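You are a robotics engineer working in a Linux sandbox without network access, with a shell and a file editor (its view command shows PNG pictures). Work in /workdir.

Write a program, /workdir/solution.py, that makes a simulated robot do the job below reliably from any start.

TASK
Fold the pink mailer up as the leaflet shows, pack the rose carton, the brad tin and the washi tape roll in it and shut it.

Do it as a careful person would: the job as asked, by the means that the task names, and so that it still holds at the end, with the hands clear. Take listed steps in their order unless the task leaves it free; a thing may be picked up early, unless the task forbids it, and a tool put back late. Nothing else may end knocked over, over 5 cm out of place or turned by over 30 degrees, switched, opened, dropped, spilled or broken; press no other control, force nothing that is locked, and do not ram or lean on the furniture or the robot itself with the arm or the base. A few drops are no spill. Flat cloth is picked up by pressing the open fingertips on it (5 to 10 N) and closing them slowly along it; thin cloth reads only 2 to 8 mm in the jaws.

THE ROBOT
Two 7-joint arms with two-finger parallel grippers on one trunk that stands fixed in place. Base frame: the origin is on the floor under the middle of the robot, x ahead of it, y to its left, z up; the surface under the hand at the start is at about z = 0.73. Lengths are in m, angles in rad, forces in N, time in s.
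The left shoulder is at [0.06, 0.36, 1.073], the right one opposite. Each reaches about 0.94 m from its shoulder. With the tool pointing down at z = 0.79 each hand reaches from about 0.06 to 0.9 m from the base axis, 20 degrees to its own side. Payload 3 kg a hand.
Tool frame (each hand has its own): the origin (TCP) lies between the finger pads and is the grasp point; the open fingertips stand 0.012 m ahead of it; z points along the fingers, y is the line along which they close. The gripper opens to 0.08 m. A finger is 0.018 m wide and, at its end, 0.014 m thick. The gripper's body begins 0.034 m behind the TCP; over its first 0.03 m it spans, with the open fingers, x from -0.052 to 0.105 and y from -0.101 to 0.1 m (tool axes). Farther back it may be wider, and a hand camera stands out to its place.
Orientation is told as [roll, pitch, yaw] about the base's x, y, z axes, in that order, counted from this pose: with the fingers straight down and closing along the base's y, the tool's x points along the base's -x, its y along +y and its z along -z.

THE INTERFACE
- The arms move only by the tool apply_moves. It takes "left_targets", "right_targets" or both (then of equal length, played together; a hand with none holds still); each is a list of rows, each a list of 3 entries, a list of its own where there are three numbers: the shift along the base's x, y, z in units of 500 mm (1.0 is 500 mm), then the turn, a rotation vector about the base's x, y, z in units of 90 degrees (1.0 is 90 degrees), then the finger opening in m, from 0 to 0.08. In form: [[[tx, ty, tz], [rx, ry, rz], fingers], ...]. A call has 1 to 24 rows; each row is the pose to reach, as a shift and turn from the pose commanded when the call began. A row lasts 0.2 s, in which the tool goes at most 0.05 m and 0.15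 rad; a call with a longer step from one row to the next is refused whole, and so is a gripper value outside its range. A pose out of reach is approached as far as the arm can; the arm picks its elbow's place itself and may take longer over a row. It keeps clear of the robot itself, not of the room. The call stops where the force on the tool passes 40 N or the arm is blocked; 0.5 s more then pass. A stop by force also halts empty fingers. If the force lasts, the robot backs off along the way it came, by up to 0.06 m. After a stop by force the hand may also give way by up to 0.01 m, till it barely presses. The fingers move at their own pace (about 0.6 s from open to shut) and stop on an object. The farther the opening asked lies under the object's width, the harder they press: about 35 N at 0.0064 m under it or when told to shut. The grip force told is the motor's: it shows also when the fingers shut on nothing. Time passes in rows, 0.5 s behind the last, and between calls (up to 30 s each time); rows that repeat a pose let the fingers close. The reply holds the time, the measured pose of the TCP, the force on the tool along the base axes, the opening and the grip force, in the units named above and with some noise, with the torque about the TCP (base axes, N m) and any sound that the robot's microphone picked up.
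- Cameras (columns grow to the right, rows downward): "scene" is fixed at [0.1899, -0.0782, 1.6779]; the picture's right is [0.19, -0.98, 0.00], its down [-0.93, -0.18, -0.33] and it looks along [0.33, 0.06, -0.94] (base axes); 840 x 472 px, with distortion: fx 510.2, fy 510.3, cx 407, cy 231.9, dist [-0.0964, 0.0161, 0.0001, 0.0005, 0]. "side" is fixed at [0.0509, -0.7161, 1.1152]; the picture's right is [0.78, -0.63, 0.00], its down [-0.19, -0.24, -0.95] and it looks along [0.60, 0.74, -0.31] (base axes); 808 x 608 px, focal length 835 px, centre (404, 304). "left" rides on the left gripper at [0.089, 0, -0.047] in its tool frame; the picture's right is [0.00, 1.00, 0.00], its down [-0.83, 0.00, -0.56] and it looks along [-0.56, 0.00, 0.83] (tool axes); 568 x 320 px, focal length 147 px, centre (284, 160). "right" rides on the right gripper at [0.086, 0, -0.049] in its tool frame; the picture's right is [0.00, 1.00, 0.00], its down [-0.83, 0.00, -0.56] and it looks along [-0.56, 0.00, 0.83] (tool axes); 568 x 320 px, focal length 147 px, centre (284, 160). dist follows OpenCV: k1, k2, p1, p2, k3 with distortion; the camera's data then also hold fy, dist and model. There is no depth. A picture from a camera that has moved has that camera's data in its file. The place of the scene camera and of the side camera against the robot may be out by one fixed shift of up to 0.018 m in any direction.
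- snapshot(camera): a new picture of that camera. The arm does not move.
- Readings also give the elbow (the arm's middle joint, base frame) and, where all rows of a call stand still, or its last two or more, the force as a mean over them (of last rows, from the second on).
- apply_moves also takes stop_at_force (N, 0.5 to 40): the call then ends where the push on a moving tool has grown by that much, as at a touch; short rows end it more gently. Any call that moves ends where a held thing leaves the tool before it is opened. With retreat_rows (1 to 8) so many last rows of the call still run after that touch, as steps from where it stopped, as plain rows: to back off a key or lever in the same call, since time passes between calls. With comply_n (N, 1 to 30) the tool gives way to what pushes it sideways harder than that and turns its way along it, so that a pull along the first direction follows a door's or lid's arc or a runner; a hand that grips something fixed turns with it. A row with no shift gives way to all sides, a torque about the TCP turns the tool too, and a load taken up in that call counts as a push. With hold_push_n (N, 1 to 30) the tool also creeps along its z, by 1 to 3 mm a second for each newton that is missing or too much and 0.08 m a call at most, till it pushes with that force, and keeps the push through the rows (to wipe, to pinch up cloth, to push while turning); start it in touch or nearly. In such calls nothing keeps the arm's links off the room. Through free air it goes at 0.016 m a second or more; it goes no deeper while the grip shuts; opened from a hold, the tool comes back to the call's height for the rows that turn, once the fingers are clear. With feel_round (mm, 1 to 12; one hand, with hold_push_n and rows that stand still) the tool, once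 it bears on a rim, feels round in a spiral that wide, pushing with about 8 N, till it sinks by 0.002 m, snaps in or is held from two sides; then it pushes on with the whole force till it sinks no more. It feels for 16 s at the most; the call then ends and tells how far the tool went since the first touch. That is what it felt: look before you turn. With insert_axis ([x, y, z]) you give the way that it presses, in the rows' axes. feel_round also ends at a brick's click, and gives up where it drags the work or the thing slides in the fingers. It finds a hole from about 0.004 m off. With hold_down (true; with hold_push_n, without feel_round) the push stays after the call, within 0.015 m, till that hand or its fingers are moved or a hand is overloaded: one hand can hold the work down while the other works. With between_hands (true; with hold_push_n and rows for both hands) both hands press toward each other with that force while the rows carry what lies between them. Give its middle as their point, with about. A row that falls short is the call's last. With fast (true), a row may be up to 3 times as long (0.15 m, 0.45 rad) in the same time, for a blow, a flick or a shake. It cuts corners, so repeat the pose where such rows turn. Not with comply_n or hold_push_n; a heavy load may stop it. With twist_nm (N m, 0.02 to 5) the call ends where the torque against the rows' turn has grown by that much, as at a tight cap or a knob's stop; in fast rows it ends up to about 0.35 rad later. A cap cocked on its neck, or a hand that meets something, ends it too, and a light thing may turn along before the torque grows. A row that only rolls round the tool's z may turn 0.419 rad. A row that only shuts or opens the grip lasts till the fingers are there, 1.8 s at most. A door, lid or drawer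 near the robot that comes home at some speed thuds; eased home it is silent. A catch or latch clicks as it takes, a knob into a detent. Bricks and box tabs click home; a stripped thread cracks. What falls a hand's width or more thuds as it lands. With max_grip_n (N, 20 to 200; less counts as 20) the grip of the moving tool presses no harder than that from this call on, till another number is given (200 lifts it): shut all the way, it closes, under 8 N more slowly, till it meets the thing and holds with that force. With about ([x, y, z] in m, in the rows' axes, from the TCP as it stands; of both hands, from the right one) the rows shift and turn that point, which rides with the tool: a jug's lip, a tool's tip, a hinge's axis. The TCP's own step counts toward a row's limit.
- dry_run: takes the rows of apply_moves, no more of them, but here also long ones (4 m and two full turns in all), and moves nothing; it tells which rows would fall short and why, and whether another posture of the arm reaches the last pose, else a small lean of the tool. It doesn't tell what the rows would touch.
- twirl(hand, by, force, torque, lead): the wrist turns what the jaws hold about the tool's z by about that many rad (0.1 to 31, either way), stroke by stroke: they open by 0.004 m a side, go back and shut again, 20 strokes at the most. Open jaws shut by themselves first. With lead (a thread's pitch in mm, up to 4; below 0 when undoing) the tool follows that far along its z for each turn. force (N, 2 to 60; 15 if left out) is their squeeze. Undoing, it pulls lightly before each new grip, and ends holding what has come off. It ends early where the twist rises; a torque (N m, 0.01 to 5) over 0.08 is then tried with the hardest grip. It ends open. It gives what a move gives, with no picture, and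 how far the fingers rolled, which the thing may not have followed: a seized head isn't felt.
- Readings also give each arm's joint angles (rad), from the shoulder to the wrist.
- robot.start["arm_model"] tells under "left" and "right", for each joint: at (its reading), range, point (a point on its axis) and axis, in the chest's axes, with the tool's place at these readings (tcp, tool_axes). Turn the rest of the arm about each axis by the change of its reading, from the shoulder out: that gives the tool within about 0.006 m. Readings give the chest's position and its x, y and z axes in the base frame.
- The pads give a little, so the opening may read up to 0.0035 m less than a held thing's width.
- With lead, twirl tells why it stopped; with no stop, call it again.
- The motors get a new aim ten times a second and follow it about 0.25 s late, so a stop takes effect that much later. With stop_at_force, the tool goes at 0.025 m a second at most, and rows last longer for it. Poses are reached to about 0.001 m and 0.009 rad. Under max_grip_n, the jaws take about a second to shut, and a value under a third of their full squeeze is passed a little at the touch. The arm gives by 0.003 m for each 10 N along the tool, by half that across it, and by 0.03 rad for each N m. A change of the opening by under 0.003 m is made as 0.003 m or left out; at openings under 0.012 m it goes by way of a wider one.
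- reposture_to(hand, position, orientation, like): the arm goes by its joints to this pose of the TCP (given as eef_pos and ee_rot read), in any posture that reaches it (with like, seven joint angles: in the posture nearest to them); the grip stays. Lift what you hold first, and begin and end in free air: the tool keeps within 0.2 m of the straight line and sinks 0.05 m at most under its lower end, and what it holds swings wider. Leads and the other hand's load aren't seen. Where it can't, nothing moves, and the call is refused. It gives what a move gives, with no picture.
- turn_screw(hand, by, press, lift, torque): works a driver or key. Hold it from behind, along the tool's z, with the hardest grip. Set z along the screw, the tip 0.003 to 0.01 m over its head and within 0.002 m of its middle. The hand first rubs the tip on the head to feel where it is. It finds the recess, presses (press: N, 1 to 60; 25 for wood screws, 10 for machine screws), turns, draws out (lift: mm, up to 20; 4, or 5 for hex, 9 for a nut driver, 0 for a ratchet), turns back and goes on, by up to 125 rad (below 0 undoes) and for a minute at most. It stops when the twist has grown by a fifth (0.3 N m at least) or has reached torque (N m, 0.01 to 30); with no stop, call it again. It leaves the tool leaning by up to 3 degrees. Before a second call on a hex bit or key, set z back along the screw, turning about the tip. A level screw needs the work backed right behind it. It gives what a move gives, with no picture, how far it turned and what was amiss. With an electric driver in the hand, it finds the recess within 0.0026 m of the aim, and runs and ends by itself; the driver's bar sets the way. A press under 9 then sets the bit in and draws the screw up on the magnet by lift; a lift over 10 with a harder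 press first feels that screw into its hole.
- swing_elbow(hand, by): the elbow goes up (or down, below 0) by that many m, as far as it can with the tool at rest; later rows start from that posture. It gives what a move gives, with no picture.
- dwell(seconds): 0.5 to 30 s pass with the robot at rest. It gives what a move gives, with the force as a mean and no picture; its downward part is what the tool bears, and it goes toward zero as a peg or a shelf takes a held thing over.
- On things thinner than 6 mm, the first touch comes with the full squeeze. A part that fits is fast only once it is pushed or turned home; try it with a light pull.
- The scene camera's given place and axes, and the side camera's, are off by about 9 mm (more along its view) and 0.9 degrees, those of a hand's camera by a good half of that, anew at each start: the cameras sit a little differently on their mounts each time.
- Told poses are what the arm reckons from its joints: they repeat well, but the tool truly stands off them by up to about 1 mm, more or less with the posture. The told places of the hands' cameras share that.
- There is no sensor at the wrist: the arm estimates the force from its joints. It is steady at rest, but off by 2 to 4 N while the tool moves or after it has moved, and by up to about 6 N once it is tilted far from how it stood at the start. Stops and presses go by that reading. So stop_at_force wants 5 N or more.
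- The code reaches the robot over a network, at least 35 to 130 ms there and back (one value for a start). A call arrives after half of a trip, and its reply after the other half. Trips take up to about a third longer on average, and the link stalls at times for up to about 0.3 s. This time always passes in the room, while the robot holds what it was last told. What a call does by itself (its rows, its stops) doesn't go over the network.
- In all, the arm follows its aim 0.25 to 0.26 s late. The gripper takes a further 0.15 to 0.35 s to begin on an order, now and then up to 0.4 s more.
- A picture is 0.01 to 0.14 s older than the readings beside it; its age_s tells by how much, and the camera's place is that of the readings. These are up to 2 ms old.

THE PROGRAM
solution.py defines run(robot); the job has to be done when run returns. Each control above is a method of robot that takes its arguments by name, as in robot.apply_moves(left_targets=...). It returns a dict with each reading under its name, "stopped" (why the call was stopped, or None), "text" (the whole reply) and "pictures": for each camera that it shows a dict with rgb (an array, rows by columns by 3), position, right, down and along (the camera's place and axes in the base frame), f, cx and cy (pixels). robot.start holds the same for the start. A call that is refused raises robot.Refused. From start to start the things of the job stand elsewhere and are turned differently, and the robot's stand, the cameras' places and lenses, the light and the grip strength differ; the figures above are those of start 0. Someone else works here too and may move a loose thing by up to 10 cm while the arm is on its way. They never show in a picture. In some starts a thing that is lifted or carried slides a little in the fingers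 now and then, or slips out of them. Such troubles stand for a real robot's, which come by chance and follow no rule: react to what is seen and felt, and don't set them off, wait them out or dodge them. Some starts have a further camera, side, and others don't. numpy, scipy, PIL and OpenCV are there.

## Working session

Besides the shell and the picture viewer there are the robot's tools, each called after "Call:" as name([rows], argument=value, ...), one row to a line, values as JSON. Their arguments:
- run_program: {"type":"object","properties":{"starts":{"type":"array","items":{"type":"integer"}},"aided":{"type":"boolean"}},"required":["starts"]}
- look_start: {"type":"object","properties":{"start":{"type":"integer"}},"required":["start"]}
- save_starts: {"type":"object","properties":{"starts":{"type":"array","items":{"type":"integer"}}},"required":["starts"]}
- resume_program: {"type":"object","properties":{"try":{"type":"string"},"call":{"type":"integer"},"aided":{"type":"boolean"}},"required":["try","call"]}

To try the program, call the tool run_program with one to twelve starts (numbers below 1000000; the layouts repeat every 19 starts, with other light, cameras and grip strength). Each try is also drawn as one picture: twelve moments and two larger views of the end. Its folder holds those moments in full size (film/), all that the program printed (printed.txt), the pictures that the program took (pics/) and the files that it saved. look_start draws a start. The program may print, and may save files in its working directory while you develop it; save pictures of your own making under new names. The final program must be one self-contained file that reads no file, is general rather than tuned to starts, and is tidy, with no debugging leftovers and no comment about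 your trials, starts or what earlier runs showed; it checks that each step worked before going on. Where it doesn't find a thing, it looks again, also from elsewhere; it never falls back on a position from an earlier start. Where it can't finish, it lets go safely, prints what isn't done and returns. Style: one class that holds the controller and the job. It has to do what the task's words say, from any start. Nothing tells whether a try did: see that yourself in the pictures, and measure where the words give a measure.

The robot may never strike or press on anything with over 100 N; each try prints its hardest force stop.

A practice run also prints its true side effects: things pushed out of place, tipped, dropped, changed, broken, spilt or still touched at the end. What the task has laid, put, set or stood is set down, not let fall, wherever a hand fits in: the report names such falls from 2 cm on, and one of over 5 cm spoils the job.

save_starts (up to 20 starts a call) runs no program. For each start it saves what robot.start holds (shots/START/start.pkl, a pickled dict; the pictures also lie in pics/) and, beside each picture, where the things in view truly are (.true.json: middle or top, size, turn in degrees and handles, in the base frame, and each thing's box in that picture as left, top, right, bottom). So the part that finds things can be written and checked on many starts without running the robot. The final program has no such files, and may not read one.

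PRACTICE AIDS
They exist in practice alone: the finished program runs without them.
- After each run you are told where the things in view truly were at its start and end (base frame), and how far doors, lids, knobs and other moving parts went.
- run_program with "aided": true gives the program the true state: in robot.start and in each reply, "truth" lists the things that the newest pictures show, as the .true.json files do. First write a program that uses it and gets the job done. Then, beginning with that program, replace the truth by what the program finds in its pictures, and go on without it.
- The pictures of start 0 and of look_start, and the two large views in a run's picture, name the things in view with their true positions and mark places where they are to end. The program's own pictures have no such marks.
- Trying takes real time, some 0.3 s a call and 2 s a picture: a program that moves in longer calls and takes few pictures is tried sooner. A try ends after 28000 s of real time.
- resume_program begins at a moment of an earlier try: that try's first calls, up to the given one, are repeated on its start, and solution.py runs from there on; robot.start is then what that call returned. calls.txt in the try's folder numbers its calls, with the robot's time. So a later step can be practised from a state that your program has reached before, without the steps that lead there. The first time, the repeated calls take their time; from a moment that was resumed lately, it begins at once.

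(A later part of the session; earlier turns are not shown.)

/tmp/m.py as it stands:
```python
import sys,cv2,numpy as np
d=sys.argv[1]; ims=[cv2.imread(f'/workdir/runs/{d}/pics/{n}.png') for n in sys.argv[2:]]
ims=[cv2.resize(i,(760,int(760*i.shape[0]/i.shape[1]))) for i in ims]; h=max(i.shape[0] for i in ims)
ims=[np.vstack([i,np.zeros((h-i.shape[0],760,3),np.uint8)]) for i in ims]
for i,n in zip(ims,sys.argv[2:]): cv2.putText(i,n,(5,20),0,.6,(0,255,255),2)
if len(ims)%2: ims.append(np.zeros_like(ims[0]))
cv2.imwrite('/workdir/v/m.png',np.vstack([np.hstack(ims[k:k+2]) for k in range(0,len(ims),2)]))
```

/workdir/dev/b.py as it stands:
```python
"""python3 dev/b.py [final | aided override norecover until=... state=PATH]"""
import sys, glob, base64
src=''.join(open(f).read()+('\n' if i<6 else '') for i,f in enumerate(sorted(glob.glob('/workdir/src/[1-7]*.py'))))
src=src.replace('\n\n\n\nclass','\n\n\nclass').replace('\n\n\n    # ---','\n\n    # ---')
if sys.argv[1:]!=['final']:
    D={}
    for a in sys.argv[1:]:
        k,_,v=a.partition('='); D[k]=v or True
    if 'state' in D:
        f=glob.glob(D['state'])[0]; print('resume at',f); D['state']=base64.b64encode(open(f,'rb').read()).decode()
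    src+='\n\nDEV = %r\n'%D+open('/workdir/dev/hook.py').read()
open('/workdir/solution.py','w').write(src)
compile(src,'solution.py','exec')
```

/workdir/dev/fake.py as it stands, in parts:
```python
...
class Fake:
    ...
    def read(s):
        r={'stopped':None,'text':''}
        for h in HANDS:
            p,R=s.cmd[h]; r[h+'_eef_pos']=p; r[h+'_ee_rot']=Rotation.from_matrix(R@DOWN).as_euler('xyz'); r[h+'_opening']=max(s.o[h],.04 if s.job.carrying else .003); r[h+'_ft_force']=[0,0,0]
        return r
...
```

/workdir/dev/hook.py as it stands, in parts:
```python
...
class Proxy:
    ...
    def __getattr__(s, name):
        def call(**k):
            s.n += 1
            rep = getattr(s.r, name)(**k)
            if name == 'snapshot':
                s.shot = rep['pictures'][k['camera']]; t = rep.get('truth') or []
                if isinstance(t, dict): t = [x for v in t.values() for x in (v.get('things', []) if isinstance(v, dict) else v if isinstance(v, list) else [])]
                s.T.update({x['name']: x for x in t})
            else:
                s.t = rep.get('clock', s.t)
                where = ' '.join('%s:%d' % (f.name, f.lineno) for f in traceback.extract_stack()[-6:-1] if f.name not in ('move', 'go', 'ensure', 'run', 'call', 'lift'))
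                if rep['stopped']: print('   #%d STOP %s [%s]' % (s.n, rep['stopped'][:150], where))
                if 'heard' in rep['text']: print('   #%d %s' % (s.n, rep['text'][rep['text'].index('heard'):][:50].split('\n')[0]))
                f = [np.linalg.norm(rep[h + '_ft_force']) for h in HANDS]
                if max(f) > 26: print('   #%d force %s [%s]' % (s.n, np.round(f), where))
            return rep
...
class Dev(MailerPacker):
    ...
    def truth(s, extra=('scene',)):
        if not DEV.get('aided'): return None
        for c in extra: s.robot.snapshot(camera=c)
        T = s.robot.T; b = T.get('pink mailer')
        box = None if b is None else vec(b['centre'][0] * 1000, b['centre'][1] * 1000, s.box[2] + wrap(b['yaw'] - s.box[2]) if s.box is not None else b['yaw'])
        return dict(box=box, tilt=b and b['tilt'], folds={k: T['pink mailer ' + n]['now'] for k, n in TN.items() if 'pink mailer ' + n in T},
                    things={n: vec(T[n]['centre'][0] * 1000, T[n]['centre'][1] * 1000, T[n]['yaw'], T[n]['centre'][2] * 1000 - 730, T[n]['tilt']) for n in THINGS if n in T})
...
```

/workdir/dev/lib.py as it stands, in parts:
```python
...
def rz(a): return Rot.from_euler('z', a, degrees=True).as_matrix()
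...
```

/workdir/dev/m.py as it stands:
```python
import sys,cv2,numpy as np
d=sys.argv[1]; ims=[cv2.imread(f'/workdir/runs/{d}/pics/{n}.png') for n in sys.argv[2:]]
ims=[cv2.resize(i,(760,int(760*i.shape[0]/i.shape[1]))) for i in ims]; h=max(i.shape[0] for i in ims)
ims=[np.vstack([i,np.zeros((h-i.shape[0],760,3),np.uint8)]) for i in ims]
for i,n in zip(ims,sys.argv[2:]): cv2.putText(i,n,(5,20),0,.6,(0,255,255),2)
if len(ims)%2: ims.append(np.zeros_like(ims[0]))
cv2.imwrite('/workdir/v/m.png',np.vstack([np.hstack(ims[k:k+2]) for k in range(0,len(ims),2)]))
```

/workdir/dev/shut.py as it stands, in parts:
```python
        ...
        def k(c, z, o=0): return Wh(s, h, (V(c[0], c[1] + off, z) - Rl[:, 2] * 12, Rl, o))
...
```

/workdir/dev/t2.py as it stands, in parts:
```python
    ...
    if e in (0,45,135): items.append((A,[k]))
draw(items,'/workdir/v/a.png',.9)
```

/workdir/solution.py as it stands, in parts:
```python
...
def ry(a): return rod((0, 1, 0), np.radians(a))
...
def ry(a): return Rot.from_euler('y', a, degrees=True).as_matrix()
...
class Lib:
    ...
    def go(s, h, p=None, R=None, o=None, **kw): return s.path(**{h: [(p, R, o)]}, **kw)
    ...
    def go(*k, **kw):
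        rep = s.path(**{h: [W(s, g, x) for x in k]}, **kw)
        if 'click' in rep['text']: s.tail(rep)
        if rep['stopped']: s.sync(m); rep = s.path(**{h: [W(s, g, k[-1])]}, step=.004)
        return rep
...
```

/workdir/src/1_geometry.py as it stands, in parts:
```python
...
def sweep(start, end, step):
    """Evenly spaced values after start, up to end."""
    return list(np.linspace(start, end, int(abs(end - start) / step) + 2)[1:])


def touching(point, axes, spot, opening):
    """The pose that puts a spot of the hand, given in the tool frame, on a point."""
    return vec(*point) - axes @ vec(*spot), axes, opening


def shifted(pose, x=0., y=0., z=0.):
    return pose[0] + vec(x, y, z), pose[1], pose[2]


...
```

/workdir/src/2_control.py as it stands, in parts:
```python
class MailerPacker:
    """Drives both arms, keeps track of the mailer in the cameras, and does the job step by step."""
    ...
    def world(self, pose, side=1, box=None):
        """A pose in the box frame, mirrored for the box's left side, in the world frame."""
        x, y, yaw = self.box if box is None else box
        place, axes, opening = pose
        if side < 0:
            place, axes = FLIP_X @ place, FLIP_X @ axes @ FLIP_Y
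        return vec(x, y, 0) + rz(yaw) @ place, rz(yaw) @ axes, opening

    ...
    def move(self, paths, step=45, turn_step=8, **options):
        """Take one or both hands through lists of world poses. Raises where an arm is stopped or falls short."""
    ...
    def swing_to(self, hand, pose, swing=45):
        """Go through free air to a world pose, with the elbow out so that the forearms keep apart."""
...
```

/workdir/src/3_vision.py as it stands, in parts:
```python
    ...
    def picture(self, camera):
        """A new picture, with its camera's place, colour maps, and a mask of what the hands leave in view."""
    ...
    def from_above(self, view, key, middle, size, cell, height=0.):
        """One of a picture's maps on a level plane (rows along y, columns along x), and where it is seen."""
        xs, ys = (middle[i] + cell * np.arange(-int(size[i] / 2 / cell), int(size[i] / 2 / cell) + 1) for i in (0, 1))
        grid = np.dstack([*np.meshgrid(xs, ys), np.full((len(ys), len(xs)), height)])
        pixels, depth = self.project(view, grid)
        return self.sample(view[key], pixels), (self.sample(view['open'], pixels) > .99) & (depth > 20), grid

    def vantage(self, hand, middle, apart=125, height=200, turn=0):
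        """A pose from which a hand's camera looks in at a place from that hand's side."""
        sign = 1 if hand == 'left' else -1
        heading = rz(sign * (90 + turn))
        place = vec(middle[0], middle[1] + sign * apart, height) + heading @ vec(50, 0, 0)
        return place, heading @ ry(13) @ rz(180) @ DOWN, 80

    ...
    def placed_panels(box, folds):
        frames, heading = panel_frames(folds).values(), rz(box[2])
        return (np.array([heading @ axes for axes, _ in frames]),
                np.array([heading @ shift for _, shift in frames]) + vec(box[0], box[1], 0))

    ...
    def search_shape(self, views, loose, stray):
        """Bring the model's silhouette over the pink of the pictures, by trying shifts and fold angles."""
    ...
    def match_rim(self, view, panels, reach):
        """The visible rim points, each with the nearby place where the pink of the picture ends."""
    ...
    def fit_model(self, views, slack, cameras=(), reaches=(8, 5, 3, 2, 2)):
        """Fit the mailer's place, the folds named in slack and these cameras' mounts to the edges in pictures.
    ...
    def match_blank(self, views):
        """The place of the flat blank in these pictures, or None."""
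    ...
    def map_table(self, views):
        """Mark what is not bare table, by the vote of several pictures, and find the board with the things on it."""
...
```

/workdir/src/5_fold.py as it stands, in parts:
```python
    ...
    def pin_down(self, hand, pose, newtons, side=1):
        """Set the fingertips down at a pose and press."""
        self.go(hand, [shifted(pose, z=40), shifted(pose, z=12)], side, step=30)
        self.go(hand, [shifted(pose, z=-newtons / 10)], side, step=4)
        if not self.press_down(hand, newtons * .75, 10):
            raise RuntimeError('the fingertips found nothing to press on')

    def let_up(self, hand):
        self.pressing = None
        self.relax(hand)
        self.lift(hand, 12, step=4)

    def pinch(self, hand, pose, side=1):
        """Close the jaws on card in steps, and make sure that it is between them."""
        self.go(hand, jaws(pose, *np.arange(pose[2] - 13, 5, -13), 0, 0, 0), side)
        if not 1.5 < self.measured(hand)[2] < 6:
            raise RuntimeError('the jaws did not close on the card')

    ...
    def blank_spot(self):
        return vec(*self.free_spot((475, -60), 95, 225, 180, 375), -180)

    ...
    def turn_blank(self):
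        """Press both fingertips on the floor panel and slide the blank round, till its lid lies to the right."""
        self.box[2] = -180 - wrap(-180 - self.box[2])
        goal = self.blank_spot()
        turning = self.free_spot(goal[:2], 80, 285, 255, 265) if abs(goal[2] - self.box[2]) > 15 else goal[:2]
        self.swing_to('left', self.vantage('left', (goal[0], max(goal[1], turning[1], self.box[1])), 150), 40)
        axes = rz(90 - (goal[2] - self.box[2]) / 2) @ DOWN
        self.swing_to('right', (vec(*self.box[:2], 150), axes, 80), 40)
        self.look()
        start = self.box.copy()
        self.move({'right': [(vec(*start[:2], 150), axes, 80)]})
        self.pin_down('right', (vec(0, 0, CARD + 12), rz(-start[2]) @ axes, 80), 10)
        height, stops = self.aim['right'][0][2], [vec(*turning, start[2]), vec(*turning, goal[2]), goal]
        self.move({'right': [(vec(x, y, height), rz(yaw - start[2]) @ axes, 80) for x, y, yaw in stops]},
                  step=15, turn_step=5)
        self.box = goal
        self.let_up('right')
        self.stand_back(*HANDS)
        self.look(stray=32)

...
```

```bash
cd /workdir; cat > dev/off.py <<'E'
"""offline helpers: load the program's code, replay saved pictures"""
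import sys, glob, pickle, json, time, numpy as np
SRC=''.join(open(f).read() for f in sorted(glob.glob('/workdir/src/[1-7]*.py')))
exec(compile(SRC,'SOL','exec'))
np.set_printoptions(precision=1,suppress=True,linewidth=220)
ST=pickle.load(open('/workdir/shots/0/start.pkl','rb'))
class Stub:
    class Refused(Exception): pass
    def __init__(s,start=ST): s.start=start
    def snapshot(s,camera): return {'pictures':{camera:s.pics[camera]}}
class Off(MailerPacker):
    def __init__(s,start=ST): super().__init__(Stub(start)); s.hands=None
    def measured(s,h): return s.hands[h] if getattr(s,'hands',None) else super().measured(h)
    def load(s,rec):
        cam,shot,hands=rec; shot=dict(shot); shot['rgb']=cv2.imdecode(np.frombuffer(shot['rgb'],np.uint8),1)
        s.robot.pics={cam:shot}; s.hands=hands; v=MailerPacker.picture(s,cam); v['raw']=shot['rgb']; return v
def draw(j,view,scale=2,box=None,folds=None,reach=3):
    im=cv2.resize(np.clip(view.get('raw',view['rgb']),0,255).astype(np.uint8)[...,::-1],None,fx=scale,fy=scale,interpolation=cv2.INTER_CUBIC)
    m=cv2.resize(view['open'],None,fx=scale,fy=scale)<.5; im[m]=(im[m]*.6+[60,30,0]).astype(np.uint8)
    P=j.placed_panels(j.box if box is None else box,j.folds if folds is None else folds); rim=j.match_rim(view,P,reach)
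    if rim:
        for p,f,ok,w in zip(rim['pixel'],rim['found'],rim['matched'],rim['weight']):
            good=ok and np.linalg.norm(p-f)<1.2
            cv2.circle(im,tuple((((p+.5)*scale-.5)*4).astype(int)),4,(0,160,0) if good else (0,0,255) if not ok else (255,0,0),-1,cv2.LINE_AA,2)
    return im
E
cat > dev/v1.py <<'E'
exec(open('/workdir/dev/off.py').read())
for i in map(int,sys.argv[1:]):
    st=pickle.load(open(f'/workdir/shots/{i}/start.pkl','rb')); j=Off(st); j.robot.pics=st['pictures']
    T={t['name']:t for c in('left','right','scene') for t in json.load(open(f'/workdir/shots/{i}/pics/000_{c}.true.json'))['things']}; b=T['pink mailer']; tb=vec(b['centre'][0]*1000,b['centre'][1]*1000,b['yaw'])
    t0=time.time(); views=[j.picture(c) for c in ('left','right','scene')]; j.box=j.match_blank(views); t1=time.time()
    if j.box is None: print(i,'none'); continue
    e0=j.box-tb; j.search_shape(views,(),16); e1=j.box-tb; t2=time.time(); q=j.fit_model(views,{},tuple(j.mounts),(12,8,8,5,3,2,2)); t3=time.time(); j.map_table(views)
    print(i,tb,e0,e1,j.box-tb,'q %.2f'%q,np.diff([t0,t1,t2,t3,time.time()]),j.board,T.get('small project board',{}).get('centre'),j.blank_spot())
    ims=[draw(j,v,1) for v in views]; cv2.imwrite(f'/workdir/v/f{i}.png',np.hstack([np.vstack(ims[:2]),np.vstack([ims[2],np.zeros((168,840,3),np.uint8)])]))
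E
python3 dev/v1.py $(seq 0 18)
```

```text
0 [ 452. -186. -123.] [ -6. -16.   3.] [ -2.  -10.    0.6] [-6.1 -4.3  0.4] q 0.91 [0.2 0.1 0.1 0. ] [570.  153.2] [0.576, 0.162, 0.733] [ 475. -175. -180.]
1 [ 561. -198.  -61.] [-3. -4.  1.] [-3.  -4.  -0.6] [-4.2 -0.5 -0. ] q 0.88 [0.2 0.1 0.2 0. ] [678.8 195. ] [0.68, 0.209, 0.733] [ 515. -110. -180.]
2 [393. -12. -97.] [ 5. 10. -3.] [-1.   6.  -0.6] [-0.6  4.2 -0.2] q 0.93 [0.1 0.1 0.1 0. ] [480.6 274.7] [0.479, 0.271, 0.733] [ 450.  -60. -180.]
3 [ 376. -173.  -69.] [14.  3. -1.] [14.   5.  -0.2] [10.8  2.  -0. ] q 0.87 [0.2 0.1 0.1 0. ] [543.8 138.4] [0.536, 0.151, 0.733] [ 475. -165. -180.]
4 [ 571. -229.  133.] [  -5.    3. -358.] [  -7.    -1.  -359.6] [  -3.3    2.1 -359.8] q 0.89 [0.2 0.1 0.1 0. ] [682.5 119.5] [0.687, 0.129, 0.733] [ 515. -200. -180.]
5 [ 463. -127.  -36.] [ 31. -19.   1.] [ 3.   3.  -0.6] [ 0.1  1.4 -0.3] q 0.93 [0.2 0.1 0.1 0. ] [531.8 230.2] [0.529, 0.231, 0.733] [ 475.  -60. -180.]
6 [ 463. -129.  -77.] [-1.  7. -3.] [-1.   7.   0.2] [-3.3  6.7 -0.1] q 0.81 [0.1 0.  0.1 0. ] [502.6 230.6] [0.511, 0.231, 0.733] [ 475.  -70. -180.]
7 [ 542. -197.  -74.] [ 0.  3. -1.] [-2.  -1.   0.6] [-4.7  0.2  0.3] q 0.83 [0.1 0.1 0.1 0. ] [636.2 198.7] [0.64, 0.201, 0.733] [ 540. -125. -180.]
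8 [ 420. -230.  -39.] [18. 12. -6.] [ 2.   2.  -1.2] [3.  1.5 0.1] q 0.88 [0.2 0.1 0.1 0. ] [475.1 131.3] [0.479, 0.134, 0.733] [ 480. -125. -180.]
9 [ 523. -247. -114.] [ 3.  5. -1.] [-1.   1.   0.6] [-4.7  2.3 -0. ] q 0.88 [0.2 0.1 0.1 0. ] [538.4 113. ] [0.544, 0.114, 0.733] [ 475. -205. -180.]
10 [334. -61. -78.] [16. 11. -2.] [ 4.   3.  -1.2] [ 3.6  4.4 -0.4] q 0.91 [0.1 0.1 0.1 0. ] [475.9 298.1] [0.472, 0.301, 0.733] [ 445.  -30. -180.]
11 [ 486. -184.  154.] [  16.  -10. -359.] [   6.    -8.  -358.2] [   2.7   -1.4 -359.8] q 0.89 [0.2 0.1 0.2 0.1] [487.3 151.8] [0.483, 0.154, 0.733] [ 480. -140. -180.]
12 [ 421. -175. -114.] [  1. -11.   4.] [  1.  -11.    0.8] [-3.5 -1.8  0.5] q 0.92 [0.2 0.  0.1 0. ] [483.6 192.2] [0.489, 0.194, 0.733] [ 475.  -80. -180.]
13 [ 475.  -59. -173.] [ 3.  1. -2.] [-1.   3.   0.4] [-2.1  5.2 -0.1] q 0.93 [0.1 0.1 0.2 0. ] [468.8 312. ] [0.471, 0.317, 0.733] [ 475.  -30. -180.]
14 [ 479. -140.  -40.] [-1. -6.  0.] [-1. -8.  0.] [-0.7 -1.4  0.1] q 0.89 [0.2 0.  0.2 0. ] [495.4 265.2] [0.497, 0.263, 0.733] [ 475.  -70. -180.]
15 [ 501. -248. -101.] [ 1. -2.  1.] [ 1.  -8.  -0.6] [-2.5 -4.8 -0.4] q 0.91 [0.2 0.1 0.1 0. ] [605.5 114.1] [0.615, 0.121, 0.733] [ 525. -215. -180.]
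16 [371. -12. -91.] [-5. 18.  1.] [5.  6.  0.2] [2.6 4.5 0.2] q 0.88 [0.1 0.1 0.2 0. ] [483.4 296.3] None [ 475.  -60. -180.]
17 [ 426.  -82. -173.] [20.  8. -2.] [14.   4.  -0.4] [9.  5.3 0.2] q 0.90 [0.2 0.1 0.2 0. ] [492.2 249.7] [0.486, 0.258, 0.733] [ 475.  -40. -180.]
18 [ 526. -192.  -74.] [ 0.  6. -1.] [ 0.  -2.   0.6] [-3.8  2.4 -0.2] q 0.94 [0.2 0.1 0.2 0. ] [550.  157.4] [0.551, 0.156, 0.733] [ 475. -140. -180.]
```

View /workdir/v/f5.png

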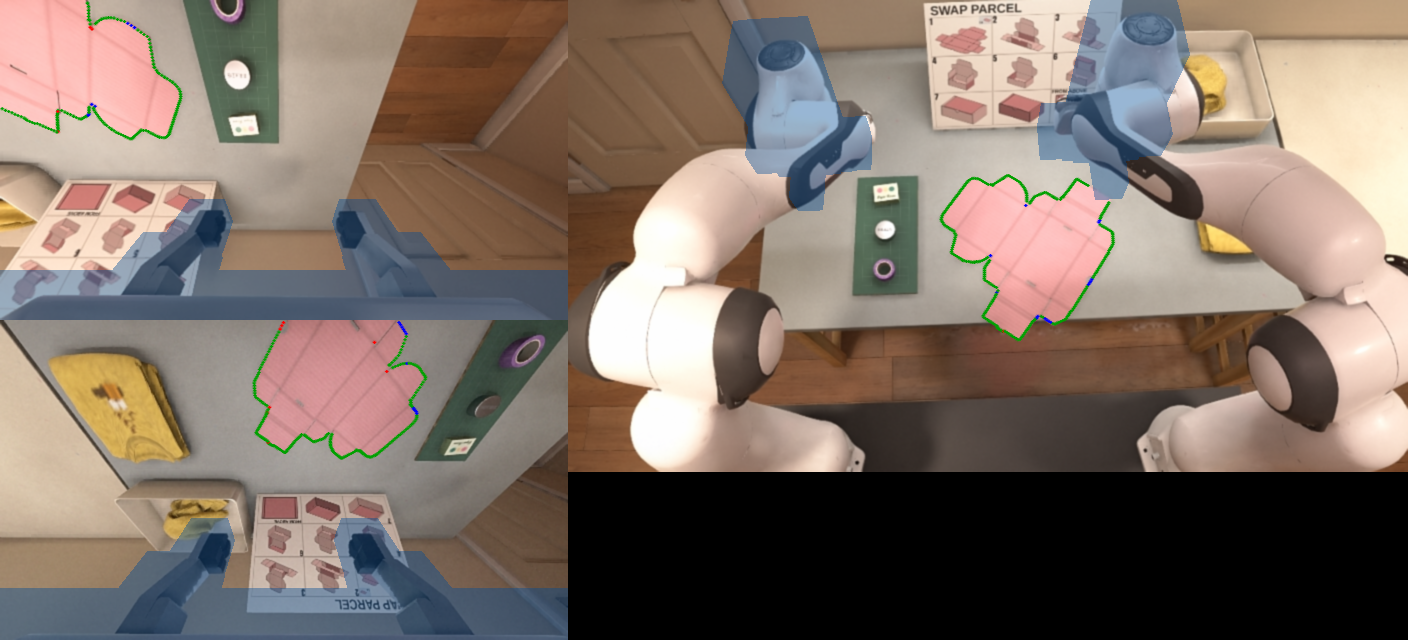

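```bash
cd /workdir; python3 dev/b.py aided override norecover
```

```text
(no output)
```

Call:
run_program(starts=[5], aided=true)

```text
start 5: the program ran to its end; ended at 33 s after 34 calls; force stops 1, the hardest at 40 N; side effects: swap box is still touched; swap box back is still touched; picture: runs/050_start5/film.png
truly, at the start (base frame, m): pink mailer middle [0.463, -0.127, 0.731], turned -36.0 degrees; rose carton middle [0.619, 0.23, 0.746], turned -84.0 degrees; pink mailer inside top [0.465, -0.124, 0.733], turned -36.0 degrees; brad tin middle [0.529, 0.231, 0.746], turned -90.0 degrees; washi tape roll middle [0.439, 0.231, 0.746], turned -90.0 degrees; small project board middle [0.529, 0.231, 0.733], turned -90.0 degrees; pink mailer right wall top middle [0.576, -0.209, 0.731], turned to -0.0 degrees (shut 90.0, open 0.0); pink mailer right outer wall middle [0.552, -0.192, 0.731], turned to -0.0 degrees (shut 90.0, open 0.0); pink mailer right inner wall middle [0.599, -0.227, 0.731], turned to -0.0 degrees (shut 90.0, open 0.0); pink mailer right back ear middle [0.591, -0.125, 0.731], turned to 0.0 degrees (shut 90.0, open 0.0); pink mailer right front ear middle [0.5, -0.249, 0.731], turned to -0.0 degrees (shut 90.0, open 0.0); pink mailer front wall middle [0.417, -0.19, 0.731], turned to 0.0 degrees (shut 90.0, open 0.0); pink mailer back wall middle [0.509, -0.064, 0.731], turned to -0.0 degrees (shut 90.0, open 0.0); pink mailer tuck flap middle [0.597, 0.056, 0.731], turned to -0.0 degrees (shut 90.0, open 0.0); pink mailer right lid wing middle [0.628, -0.055, 0.731], turned to 0.0 degrees (shut 90.0, open 0.0); pink mailer lid middle [0.554, -0.002, 0.731], turned to -0.0 degrees (shut 90.0, open 0.0)
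truly, at the end (base frame, m): pink mailer middle [0.469, -0.116, 0.731], turned -37.0 degrees; rose carton middle [0.619, 0.23, 0.746], turned -84.0 degrees; pink mailer inside top [0.471, -0.113, 0.733], turned -37.0 degrees; brad tin middle [0.529, 0.231, 0.746], turned -90.0 degrees; washi tape roll middle [0.439, 0.231, 0.746], turned -90.0 degrees; pink mailer back wall middle [0.515, -0.053, 0.731], turned to -0.0 degrees (shut 90.0, open 0.0); pink mailer front wall middle [0.422, -0.178, 0.732], turned to 0.0 degrees (shut 90.0, open 0.0); pink mailer left outer wall middle [0.38, -0.05, 0.732], turned to 0.0 degrees (shut 90.0, open 0.0); pink mailer right outer wall middle [0.557, -0.181, 0.732], turned to 0.0 degrees (shut 90.0, open 0.0); pink mailer left back ear middle [0.432, 0.007, 0.732], turned to 0.0 degrees (shut 90.0, open 0.0); pink mailer right back ear middle [0.596, -0.115, 0.732], turned to 0.0 degrees (shut 90.0, open 0.0); pink mailer left front ear middle [0.341, -0.117, 0.732], turned to 0.0 degrees (shut 90.0, open 0.0); pink mailer right front ear middle [0.505, -0.238, 0.732], turned to 0.0 degrees (shut 90.0, open 0.0); pink mailer left wall top middle [0.356, -0.033, 0.732], turned to -0.0 degrees (shut 90.0, open 0.0); pink mailer right wall top middle [0.581, -0.199, 0.732], turned to -0.0 degrees (shut 90.0, open 0.0); pink mailer lid middle [0.561, 0.008, 0.732], turned to 0.0 degrees (shut 90.0, open 0.0)
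truly, parts that move: pink mailer right wall top turns from 90 (shut) to 0 (open) degrees: -0 at the start, -0 to -0 on the way, -0 at the end; pink mailer right outer wall turns from 90 (shut) to 0 (open) degrees: -0 at the start, -0 to -0 on the way, 0 at the end; pink mailer right inner wall turns from 90 (shut) to 0 (open) degrees: -0 at the start, -0 to -0 on the way, -0 at the end; pink mailer right back ear turns from 90 (shut) to 0 (open) degrees: 0 at the start, 0 to 0 on the way, 0 at the end; pink mailer right front ear turns from 90 (shut) to 0 (open) degrees: -0 at the start, -0 to -0 on the way, 0 at the end; pink mailer front wall turns from 90 (shut) to 0 (open) degrees: 0 at the start, 0 to 0 on the way, 0 at the end; pink mailer back wall turns from 90 (shut) to 0 (open) degrees: -0 at the start, -0 to -0 on the way, -0 at the end; pink mailer tuck flap turns from 90 (shut) to 0 (open) degrees: -0 at the start, -0 to -0 on the way, -0 at the end
found [ 462.1 -126.2  -36.4] q=0.91 1s [ 463. -127.  -36.] {'left': [1.7, -0.1, -4.1, -0.6, 0.0, 0.2], 'right': [-3.2, -1.6, 3.8, -0.0, 0.2, 0.0], 'scene': [-0.4, 1.4, 19.8, 1.1, 0.7, -0.2]} [528.5 219.4]
== #17 t=18 turn the blank
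  #24 t=25 turn_blank 0.1s q=0.88  [ 463. -127.  -36.]  moved [ 0.9 -0.8  0.4] err [-2.   0.8 -0.5] |  | 
   #31 STOP stopped in row 4 (right hand): the force on the tool passed its limit at 40 N (the readings are from after the stop); the commanded pose is now the me [fold_box:1223 turn_blank:799]
turn the blank: stopped in row 4 (right hand): the force on the tool passed its limit at 40 N (the readings are from after the stop); the commanded pose is now the measured one
   peek trouble #34 [ 8.  10.2 -0.5] 0  [ 1. -1. -1.] [1. 2. 2.]
dev end
```

```bash
cd /workdir; ls runs/050_start5 runs/050_start5/pics; cat runs/050_start5/calls.txt | tail -16; python3 dev/m.py runs/050_start5 032_scene 033_left 034_right
```

```text
runs/050_start5:
calls.txt
film
film.png
find_0017.pkl
look_0024.pkl
pics
printed.txt
solution.py
state_0017_turn_the_blank.pkl

runs/050_start5/pics:
000_left.json
000_left.png
000_right.json
000_right.png
000_scene.json
000_scene.png
000_side.json
000_side.png
006_left.json
006_left.png
007_right.json
007_right.png
008_scene.json
008_scene.png
010_left.json
010_left.png
011_right.json
011_right.png
014_left.json
014_left.png
015_right.json
015_right.png
017_left.json
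017_left.png
018_right.json
018_right.png
019_scene.json
019_scene.png
025_left.json
025_left.png
026_right.json
026_right.png
027_scene.json
027_scene.png
036_scene.json
036_scene.png
037_left.json
037_left.png
038_right.json
038_right.png
19 22.5 s apply_moves
20 23.9 s reposture_to
21 24.7 s apply_moves
22 24.8 s snapshot
23 24.9 s snapshot
24 25.2 s snapshot
25 26.0 s apply_moves
26 27.8 s apply_moves
27 29.3 s apply_moves
28 30.1 s apply_moves
29 30.9 s apply_moves
30 31.7 s apply_moves
31 33.0 s apply_moves
32 33.1 s snapshot
33 33.3 s snapshot
34 33.4 s snapshot[ WARN:0@0.009] global loadsave.cpp:275 findDecoder imread_('/workdir/runs/runs/050_start5/pics/032_scene.png'): can't open/read file: check file path/integrity
[ WARN:0@0.009] global loadsave.cpp:275 findDecoder imread_('/workdir/runs/runs/050_start5/pics/033_left.png'): can't open/read file: check file path/integrity
[ WARN:0@0.009] global loadsave.cpp:275 findDecoder imread_('/workdir/runs/runs/050_start5/pics/034_right.png'): can't open/read file: check file path/integrity
Traceback (most recent call last):
  File "/workdir/dev/m.py", line 3, in <module>
    ims=[cv2.resize(i,(760,int(760*i.shape[0]/i.shape[1]))) for i in ims]; h=max(i.shape[0] for i in ims)
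                                   ^^^^^^^
AttributeError: 'NoneType' object has no attribute 'shape'
```

View /workdir/runs/050_start5/film.png

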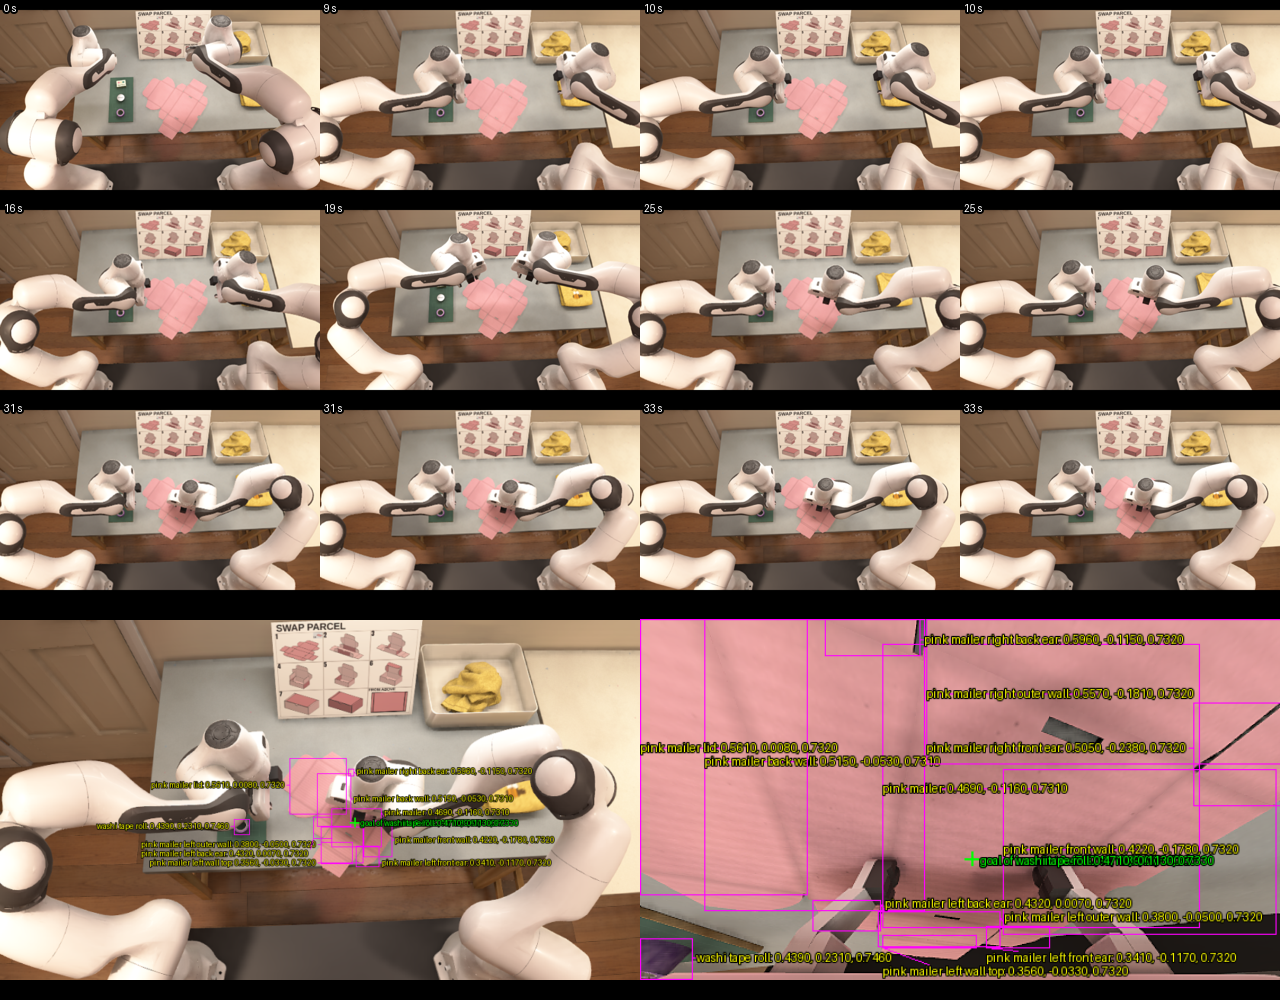

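```bash
cd /workdir; cat > dev/sub.py <<'E'
def sub(f,a,b):
    import glob
    f=glob.glob('/workdir/src/%s*.py'%f)[0] if isinstance(f,int) else f
    s=open(f).read(); assert s.count(a)==1,(f,s.count(a),a); open(f,'w').write(s.replace(a,b))
E
python3 - <<'E'
exec(open('/workdir/dev/sub.py').read())
sub(5,"rz(-start[2]) @ axes, 80), 10)","rz(-start[2]) @ axes, 80), 5)")
sub(5,"step=15, turn_step=5)","step=8, turn_step=4, hold_push_n=6)")
sub('dev/hook.py',"                if max(f) > 26:","                if max(f) > 26 or 'hold_push_n' in k:")
E
sed -i 's#^d=.*##' dev/m.py; cat dev/m.py; python3 dev/b.py aided override norecover
```

```text
import sys,cv2,numpy as np

ims=[cv2.resize(i,(760,int(760*i.shape[0]/i.shape[1]))) for i in ims]; h=max(i.shape[0] for i in ims)
ims=[np.vstack([i,np.zeros((h-i.shape[0],760,3),np.uint8)]) for i in ims]
for i,n in zip(ims,sys.argv[2:]): cv2.putText(i,n,(5,20),0,.6,(0,255,255),2)
if len(ims)%2: ims.append(np.zeros_like(ims[0]))
cv2.imwrite('/workdir/v/m.png',np.vstack([np.hstack(ims[k:k+2]) for k in range(0,len(ims),2)]))
```

Call:
run_program(starts=[5], aided=true)

```text
start 5: the program ran to its end; ended at 110 s after 87 calls; force stops 0; side effects: none; picture: runs/051_start5/film.png
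truly, at the start (base frame, m): pink mailer middle [0.463, -0.127, 0.731], turned -36.0 degrees; rose carton middle [0.619, 0.23, 0.746], turned -84.0 degrees; pink mailer inside top [0.465, -0.124, 0.733], turned -36.0 degrees; brad tin middle [0.529, 0.231, 0.746], turned -90.0 degrees; washi tape roll middle [0.439, 0.231, 0.746], turned -90.0 degrees; small project board middle [0.529, 0.231, 0.733], turned -90.0 degrees; pink mailer right wall top middle [0.576, -0.209, 0.731], turned to -0.0 degrees (shut 90.0, open 0.0); pink mailer right outer wall middle [0.552, -0.192, 0.731], turned to -0.0 degrees (shut 90.0, open 0.0); pink mailer right inner wall middle [0.599, -0.227, 0.731], turned to -0.0 degrees (shut 90.0, open 0.0); pink mailer right back ear middle [0.591, -0.125, 0.731], turned to 0.0 degrees (shut 90.0, open 0.0); pink mailer right front ear middle [0.5, -0.249, 0.731], turned to -0.0 degrees (shut 90.0, open 0.0); pink mailer front wall middle [0.417, -0.19, 0.731], turned to 0.0 degrees (shut 90.0, open 0.0); pink mailer back wall middle [0.509, -0.064, 0.731], turned to -0.0 degrees (shut 90.0, open 0.0); pink mailer tuck flap middle [0.597, 0.056, 0.731], turned to -0.0 degrees (shut 90.0, open 0.0); pink mailer right lid wing middle [0.628, -0.055, 0.731], turned to 0.0 degrees (shut 90.0, open 0.0); pink mailer lid middle [0.554, -0.002, 0.731], turned to -0.0 degrees (shut 90.0, open 0.0)
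truly, at the end (base frame, m): pink mailer middle [0.479, -0.089, 0.731], turned -72.0 degrees; rose carton middle [0.619, 0.23, 0.746], turned -84.0 degrees; pink mailer inside top [0.483, -0.088, 0.733], turned -72.0 degrees; brad tin middle [0.529, 0.231, 0.746], turned -90.0 degrees; washi tape roll middle [0.439, 0.231, 0.746], turned -90.0 degrees; pink mailer right front ear middle [0.438, -0.21, 0.732], turned to 0.0 degrees (shut 90.0, open 0.0); pink mailer right wall top middle [0.522, -0.223, 0.732], turned to -0.0 degrees (shut 90.0, open 0.0); pink mailer right inner wall middle [0.531, -0.25, 0.732], turned to -0.0 degrees (shut 90.0, open 0.0); pink mailer right outer wall middle [0.513, -0.194, 0.732], turned to 0.0 degrees (shut 90.0, open 0.0); pink mailer left inner wall middle [0.428, 0.072, 0.732], turned to -0.0 degrees (shut 90.0, open 0.0); pink mailer left wall top middle [0.437, 0.044, 0.732], turned to -0.0 degrees (shut 90.0, open 0.0); pink mailer left back ear middle [0.521, 0.031, 0.732], turned to 0.0 degrees (shut 90.0, open 0.0); pink mailer left outer wall middle [0.446, 0.015, 0.732], turned to 0.0 degrees (shut 90.0, open 0.0); small project board middle [0.529, 0.231, 0.733], turned -90.0 degrees; pink mailer right back ear middle [0.584, -0.163, 0.732], turned to 0.0 degrees (shut 90.0, open 0.0); pink mailer left lid wing middle [0.6, 0.045, 0.732], turned to 0.0 degrees (shut 90.0, open 0.0)
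truly, parts that move: pink mailer right wall top turns from 90 (shut) to 0 (open) degrees: -0 at the start, -0 to -0 on the way, -0 at the end; pink mailer right outer wall turns from 90 (shut) to 0 (open) degrees: -0 at the start, -0 to -0 on the way, 0 at the end; pink mailer right inner wall turns from 90 (shut) to 0 (open) degrees: -0 at the start, -0 to -0 on the way, -0 at the end; pink mailer right back ear turns from 90 (shut) to 0 (open) degrees: 0 at the start, 0 to 0 on the way, 0 at the end; pink mailer right front ear turns from 90 (shut) to 0 (open) degrees: -0 at the start, -0 to -0 on the way, 0 at the end; pink mailer front wall turns from 90 (shut) to 0 (open) degrees: 0 at the start, 0 to 0 on the way, 0 at the end; pink mailer back wall turns from 90 (shut) to 0 (open) degrees: -0 at the start, -0 to -0 on the way, -0 at the end; pink mailer tuck flap turns from 90 (shut) to 0 (open) degrees: -0 at the start, -0 to -0 on the way, -0 at the end
found [ 462.1 -126.2  -36.4] q=0.90 1s [ 463. -127.  -36.] {'left': [1.4, -0.4, -4.2, -0.6, -0.0, 0.3], 'right': [-3.8, -1.2, 3.9, -0.0, 0.1, 0.0], 'scene': [-0.4, 1.5, 19.7, 1.1, 0.7, -0.2]} [528.4 220.3]
== #17 t=18 turn the blank
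  #24 t=25 turn_blank 0.1s q=0.87  [ 463. -127.  -36.]  moved [ 0.9 -0.8  0.4] err [-1.8  0.9 -0.3] |  | 
   #30 force [1. 7.] [fold_box:1223 turn_blank:799]
   #31 force [2. 4.] [fold_box:1223 turn_blank:799]
  #40 t=49 turn_blank 0.3s q=0.14 FAILED [ 464. -107.  -51.]  moved [-11. -47. 129.] err [  11.   47. -129.] |  | 
     OVERRIDE
  #47 t=55 turn_blank 0.1s q=0.88  [ 464. -107.  -51.]  moved [0. 0. 0.] err [-1.8  0.5 -0.2] |  | 
   #53 force [2. 7.] [fold_box:1223 turn_blank:799]
   #54 force [1. 5.] [fold_box:1223 turn_blank:799]
  #63 t=78 turn_blank 0.3s q=0.12 FAILED [470. -98. -63.]  moved [ -5. -38. 117.] err [   5.   38. -117.] |  | 
     OVERRIDE
  #70 t=84 turn_blank 0.1s q=0.87  [470. -98. -63.]  moved [ 0.  0. -0.] err [-1.4  0.7 -0.2] |  | 
   #75 force [1. 5.] [fold_box:1223 turn_blank:799]
   #76 force [1. 4.] [fold_box:1223 turn_blank:799]
  #85 t=105 turn_blank 0.3s q=0.16 FAILED [479. -89. -72.]  moved [  4. -29. 108.] err [  -4.   29. -108.] |  | 
     OVERRIDE
Not done: could not turn the blank
```

```bash
cd /workdir; python3 - <<'E'
s=open('dev/m.py').read()
s=s.replace("import sys,cv2,numpy as np\n\n","import sys,cv2,numpy as np,glob\nd=glob.glob('/workdir/runs/%s*'%sys.argv[1])[0]; ims=[cv2.imread(d+'/pics/'+n+'.png') for n in sys.argv[2:]]\n")
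open('dev/m.py','w').write(s)
E
cat > dev/v2.py <<'E'
exec(open('/workdir/dev/off.py').read())
tiles=[]
for i in range(19):
    st=pickle.load(open(f'/workdir/shots/{i}/start.pkl','rb')); j=Off(st); j.robot.pics=st['pictures']
    views=[j.picture(c) for c in ('left','right','scene')]; j.box=j.match_blank(views); j.search_shape(views,(),16); q=j.fit_model(views,{},tuple(j.mounts),(12,8,8,5,3,2,2))
    im=0;w=0
    for v in views:
        rgb,seen,grid=j.from_above(v,'rgb',(550,-100),(800,1300),4); k=seen*(1 if v['camera']=='scene' else 5); im=im+rgb*k[...,None]; w=w+k
    im=(im/np.maximum(w,1)[...,None]).astype(np.uint8)[...,::-1].copy()
    P=np.array([j.world((vec(x,y,0),DOWN,0))[0][:2] for x,y in ((-100,-104),(100,-104),(100,-175),(-100,-175))]); cv2.polylines(im,[((P-grid[0,0,:2])/4).astype(np.int32)],True,(255,0,0),1)
    im=np.rot90(im)[:,::-1].copy(); cv2.putText(im,str(i),(3,15),0,.5,(0,255,255),2); tiles.append(im)
tiles.append(0*im); cv2.imwrite('/workdir/v/a.png',np.vstack([np.hstack(tiles[k:k+4]) for k in range(0,20,4)]))
E
python3 dev/v2.py
```

```text
(no output)
```

View /workdir/v/a.png

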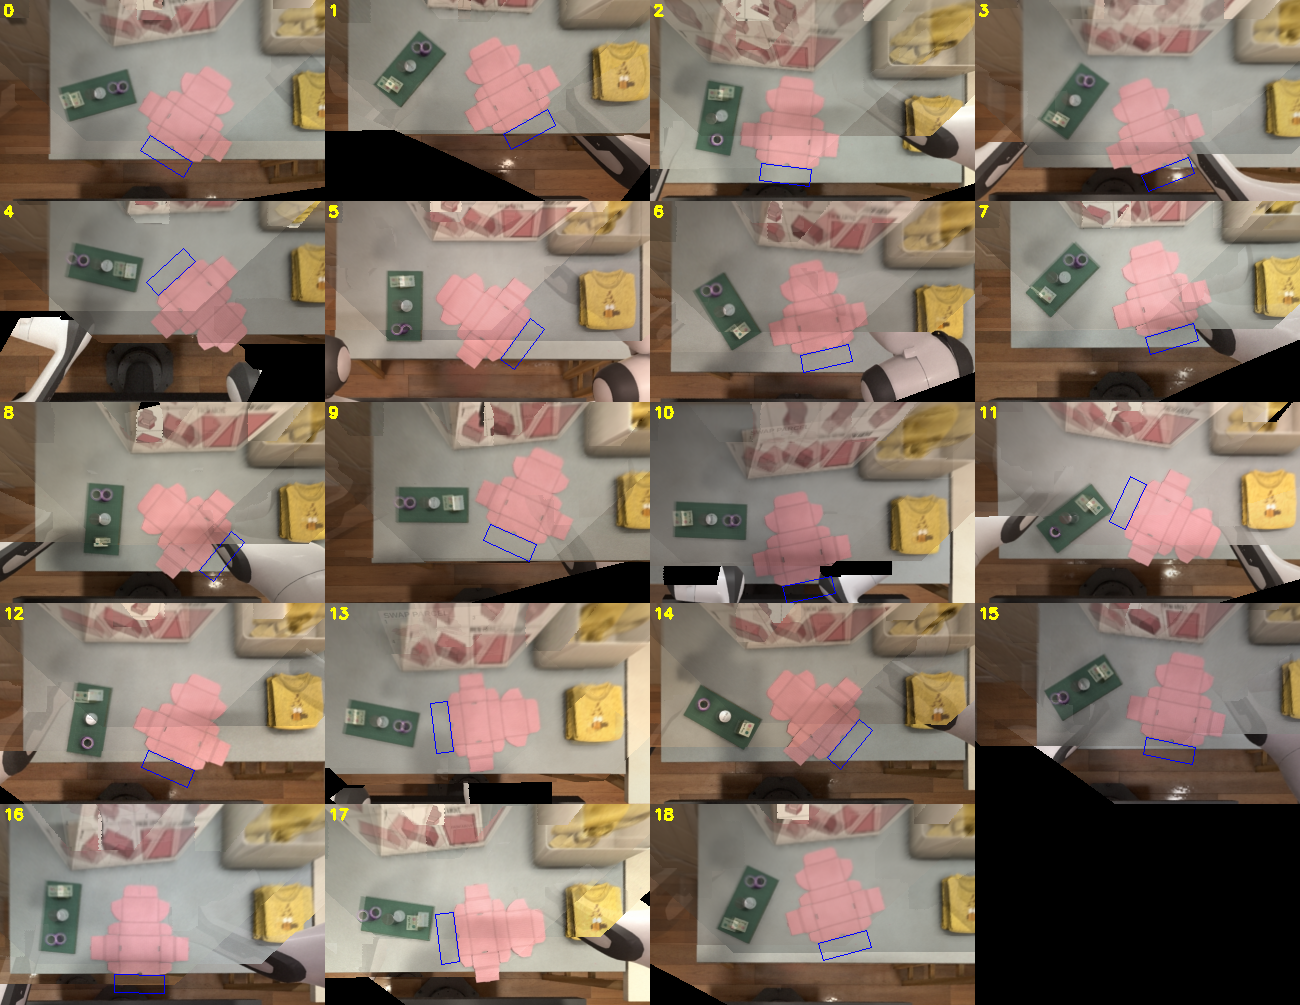

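```bash
cd /workdir; cat > dev/x1.py <<'E'
class X(Dev):
    def run(s):
        s.swing_to('left', s.vantage('left', s.box, 200), 40)
        s.swing_to('right', s.world((vec(0,0,120), rz(0)@DOWN, 80)), 40)
        def test(tag, point, turn, tilt, opening, shift, twist, n=5):
            s.robot.T={}; s.box=s.truth()['box']
            axes = rz(turn) @ ry(tilt) @ DOWN
            pose = touching((*point, CARD), axes, (-8*np.sign(tilt), 0, 11.5 if tilt else 12), opening)
            s.go('right',[shifted(pose,z=50)]); s.pin_down('right', pose, 5)
            here = s.aim['right']; b0=s.box.copy(); c=vec(*b0[:2],0)
            s.move({'right':[(c+vec(*shift,0)*k+rz(twist*k)@(here[0]-c), rz(twist*k)@here[1], opening) for k in sweep(0,1,.1)]}, step=8, turn_step=4, hold_push_n=n)
            s.let_up('right'); s.robot.T={}; print(tag, 'asked', shift, twist, 'got', s.truth()['box']-b0)
        test('flat', (0,0), 180, 0, 80, (30,0), 0)
        test('tilt', (0,0), 180, 17, 80, (0,-30), 0)
        test('tilt twist', (0,0), 180, 17, 80, (0,0), -25)
        test('tilt outer', (110,0), 180, 17, 66, (0,0), -25)
        test('flat outer', (110,0), 180, 0, 66, (0,0), -25)
        test('tilt35', (0,0), 180, 35, 80, (0,0), -25)
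def run(robot): X(robot).run()
E
python3 dev/b.py aided override norecover state='runs/051*/state_0017*'; cat dev/x1.py >> solution.py
```

```text
resume at runs/051_start5/state_0017_turn_the_blank.pkl
```

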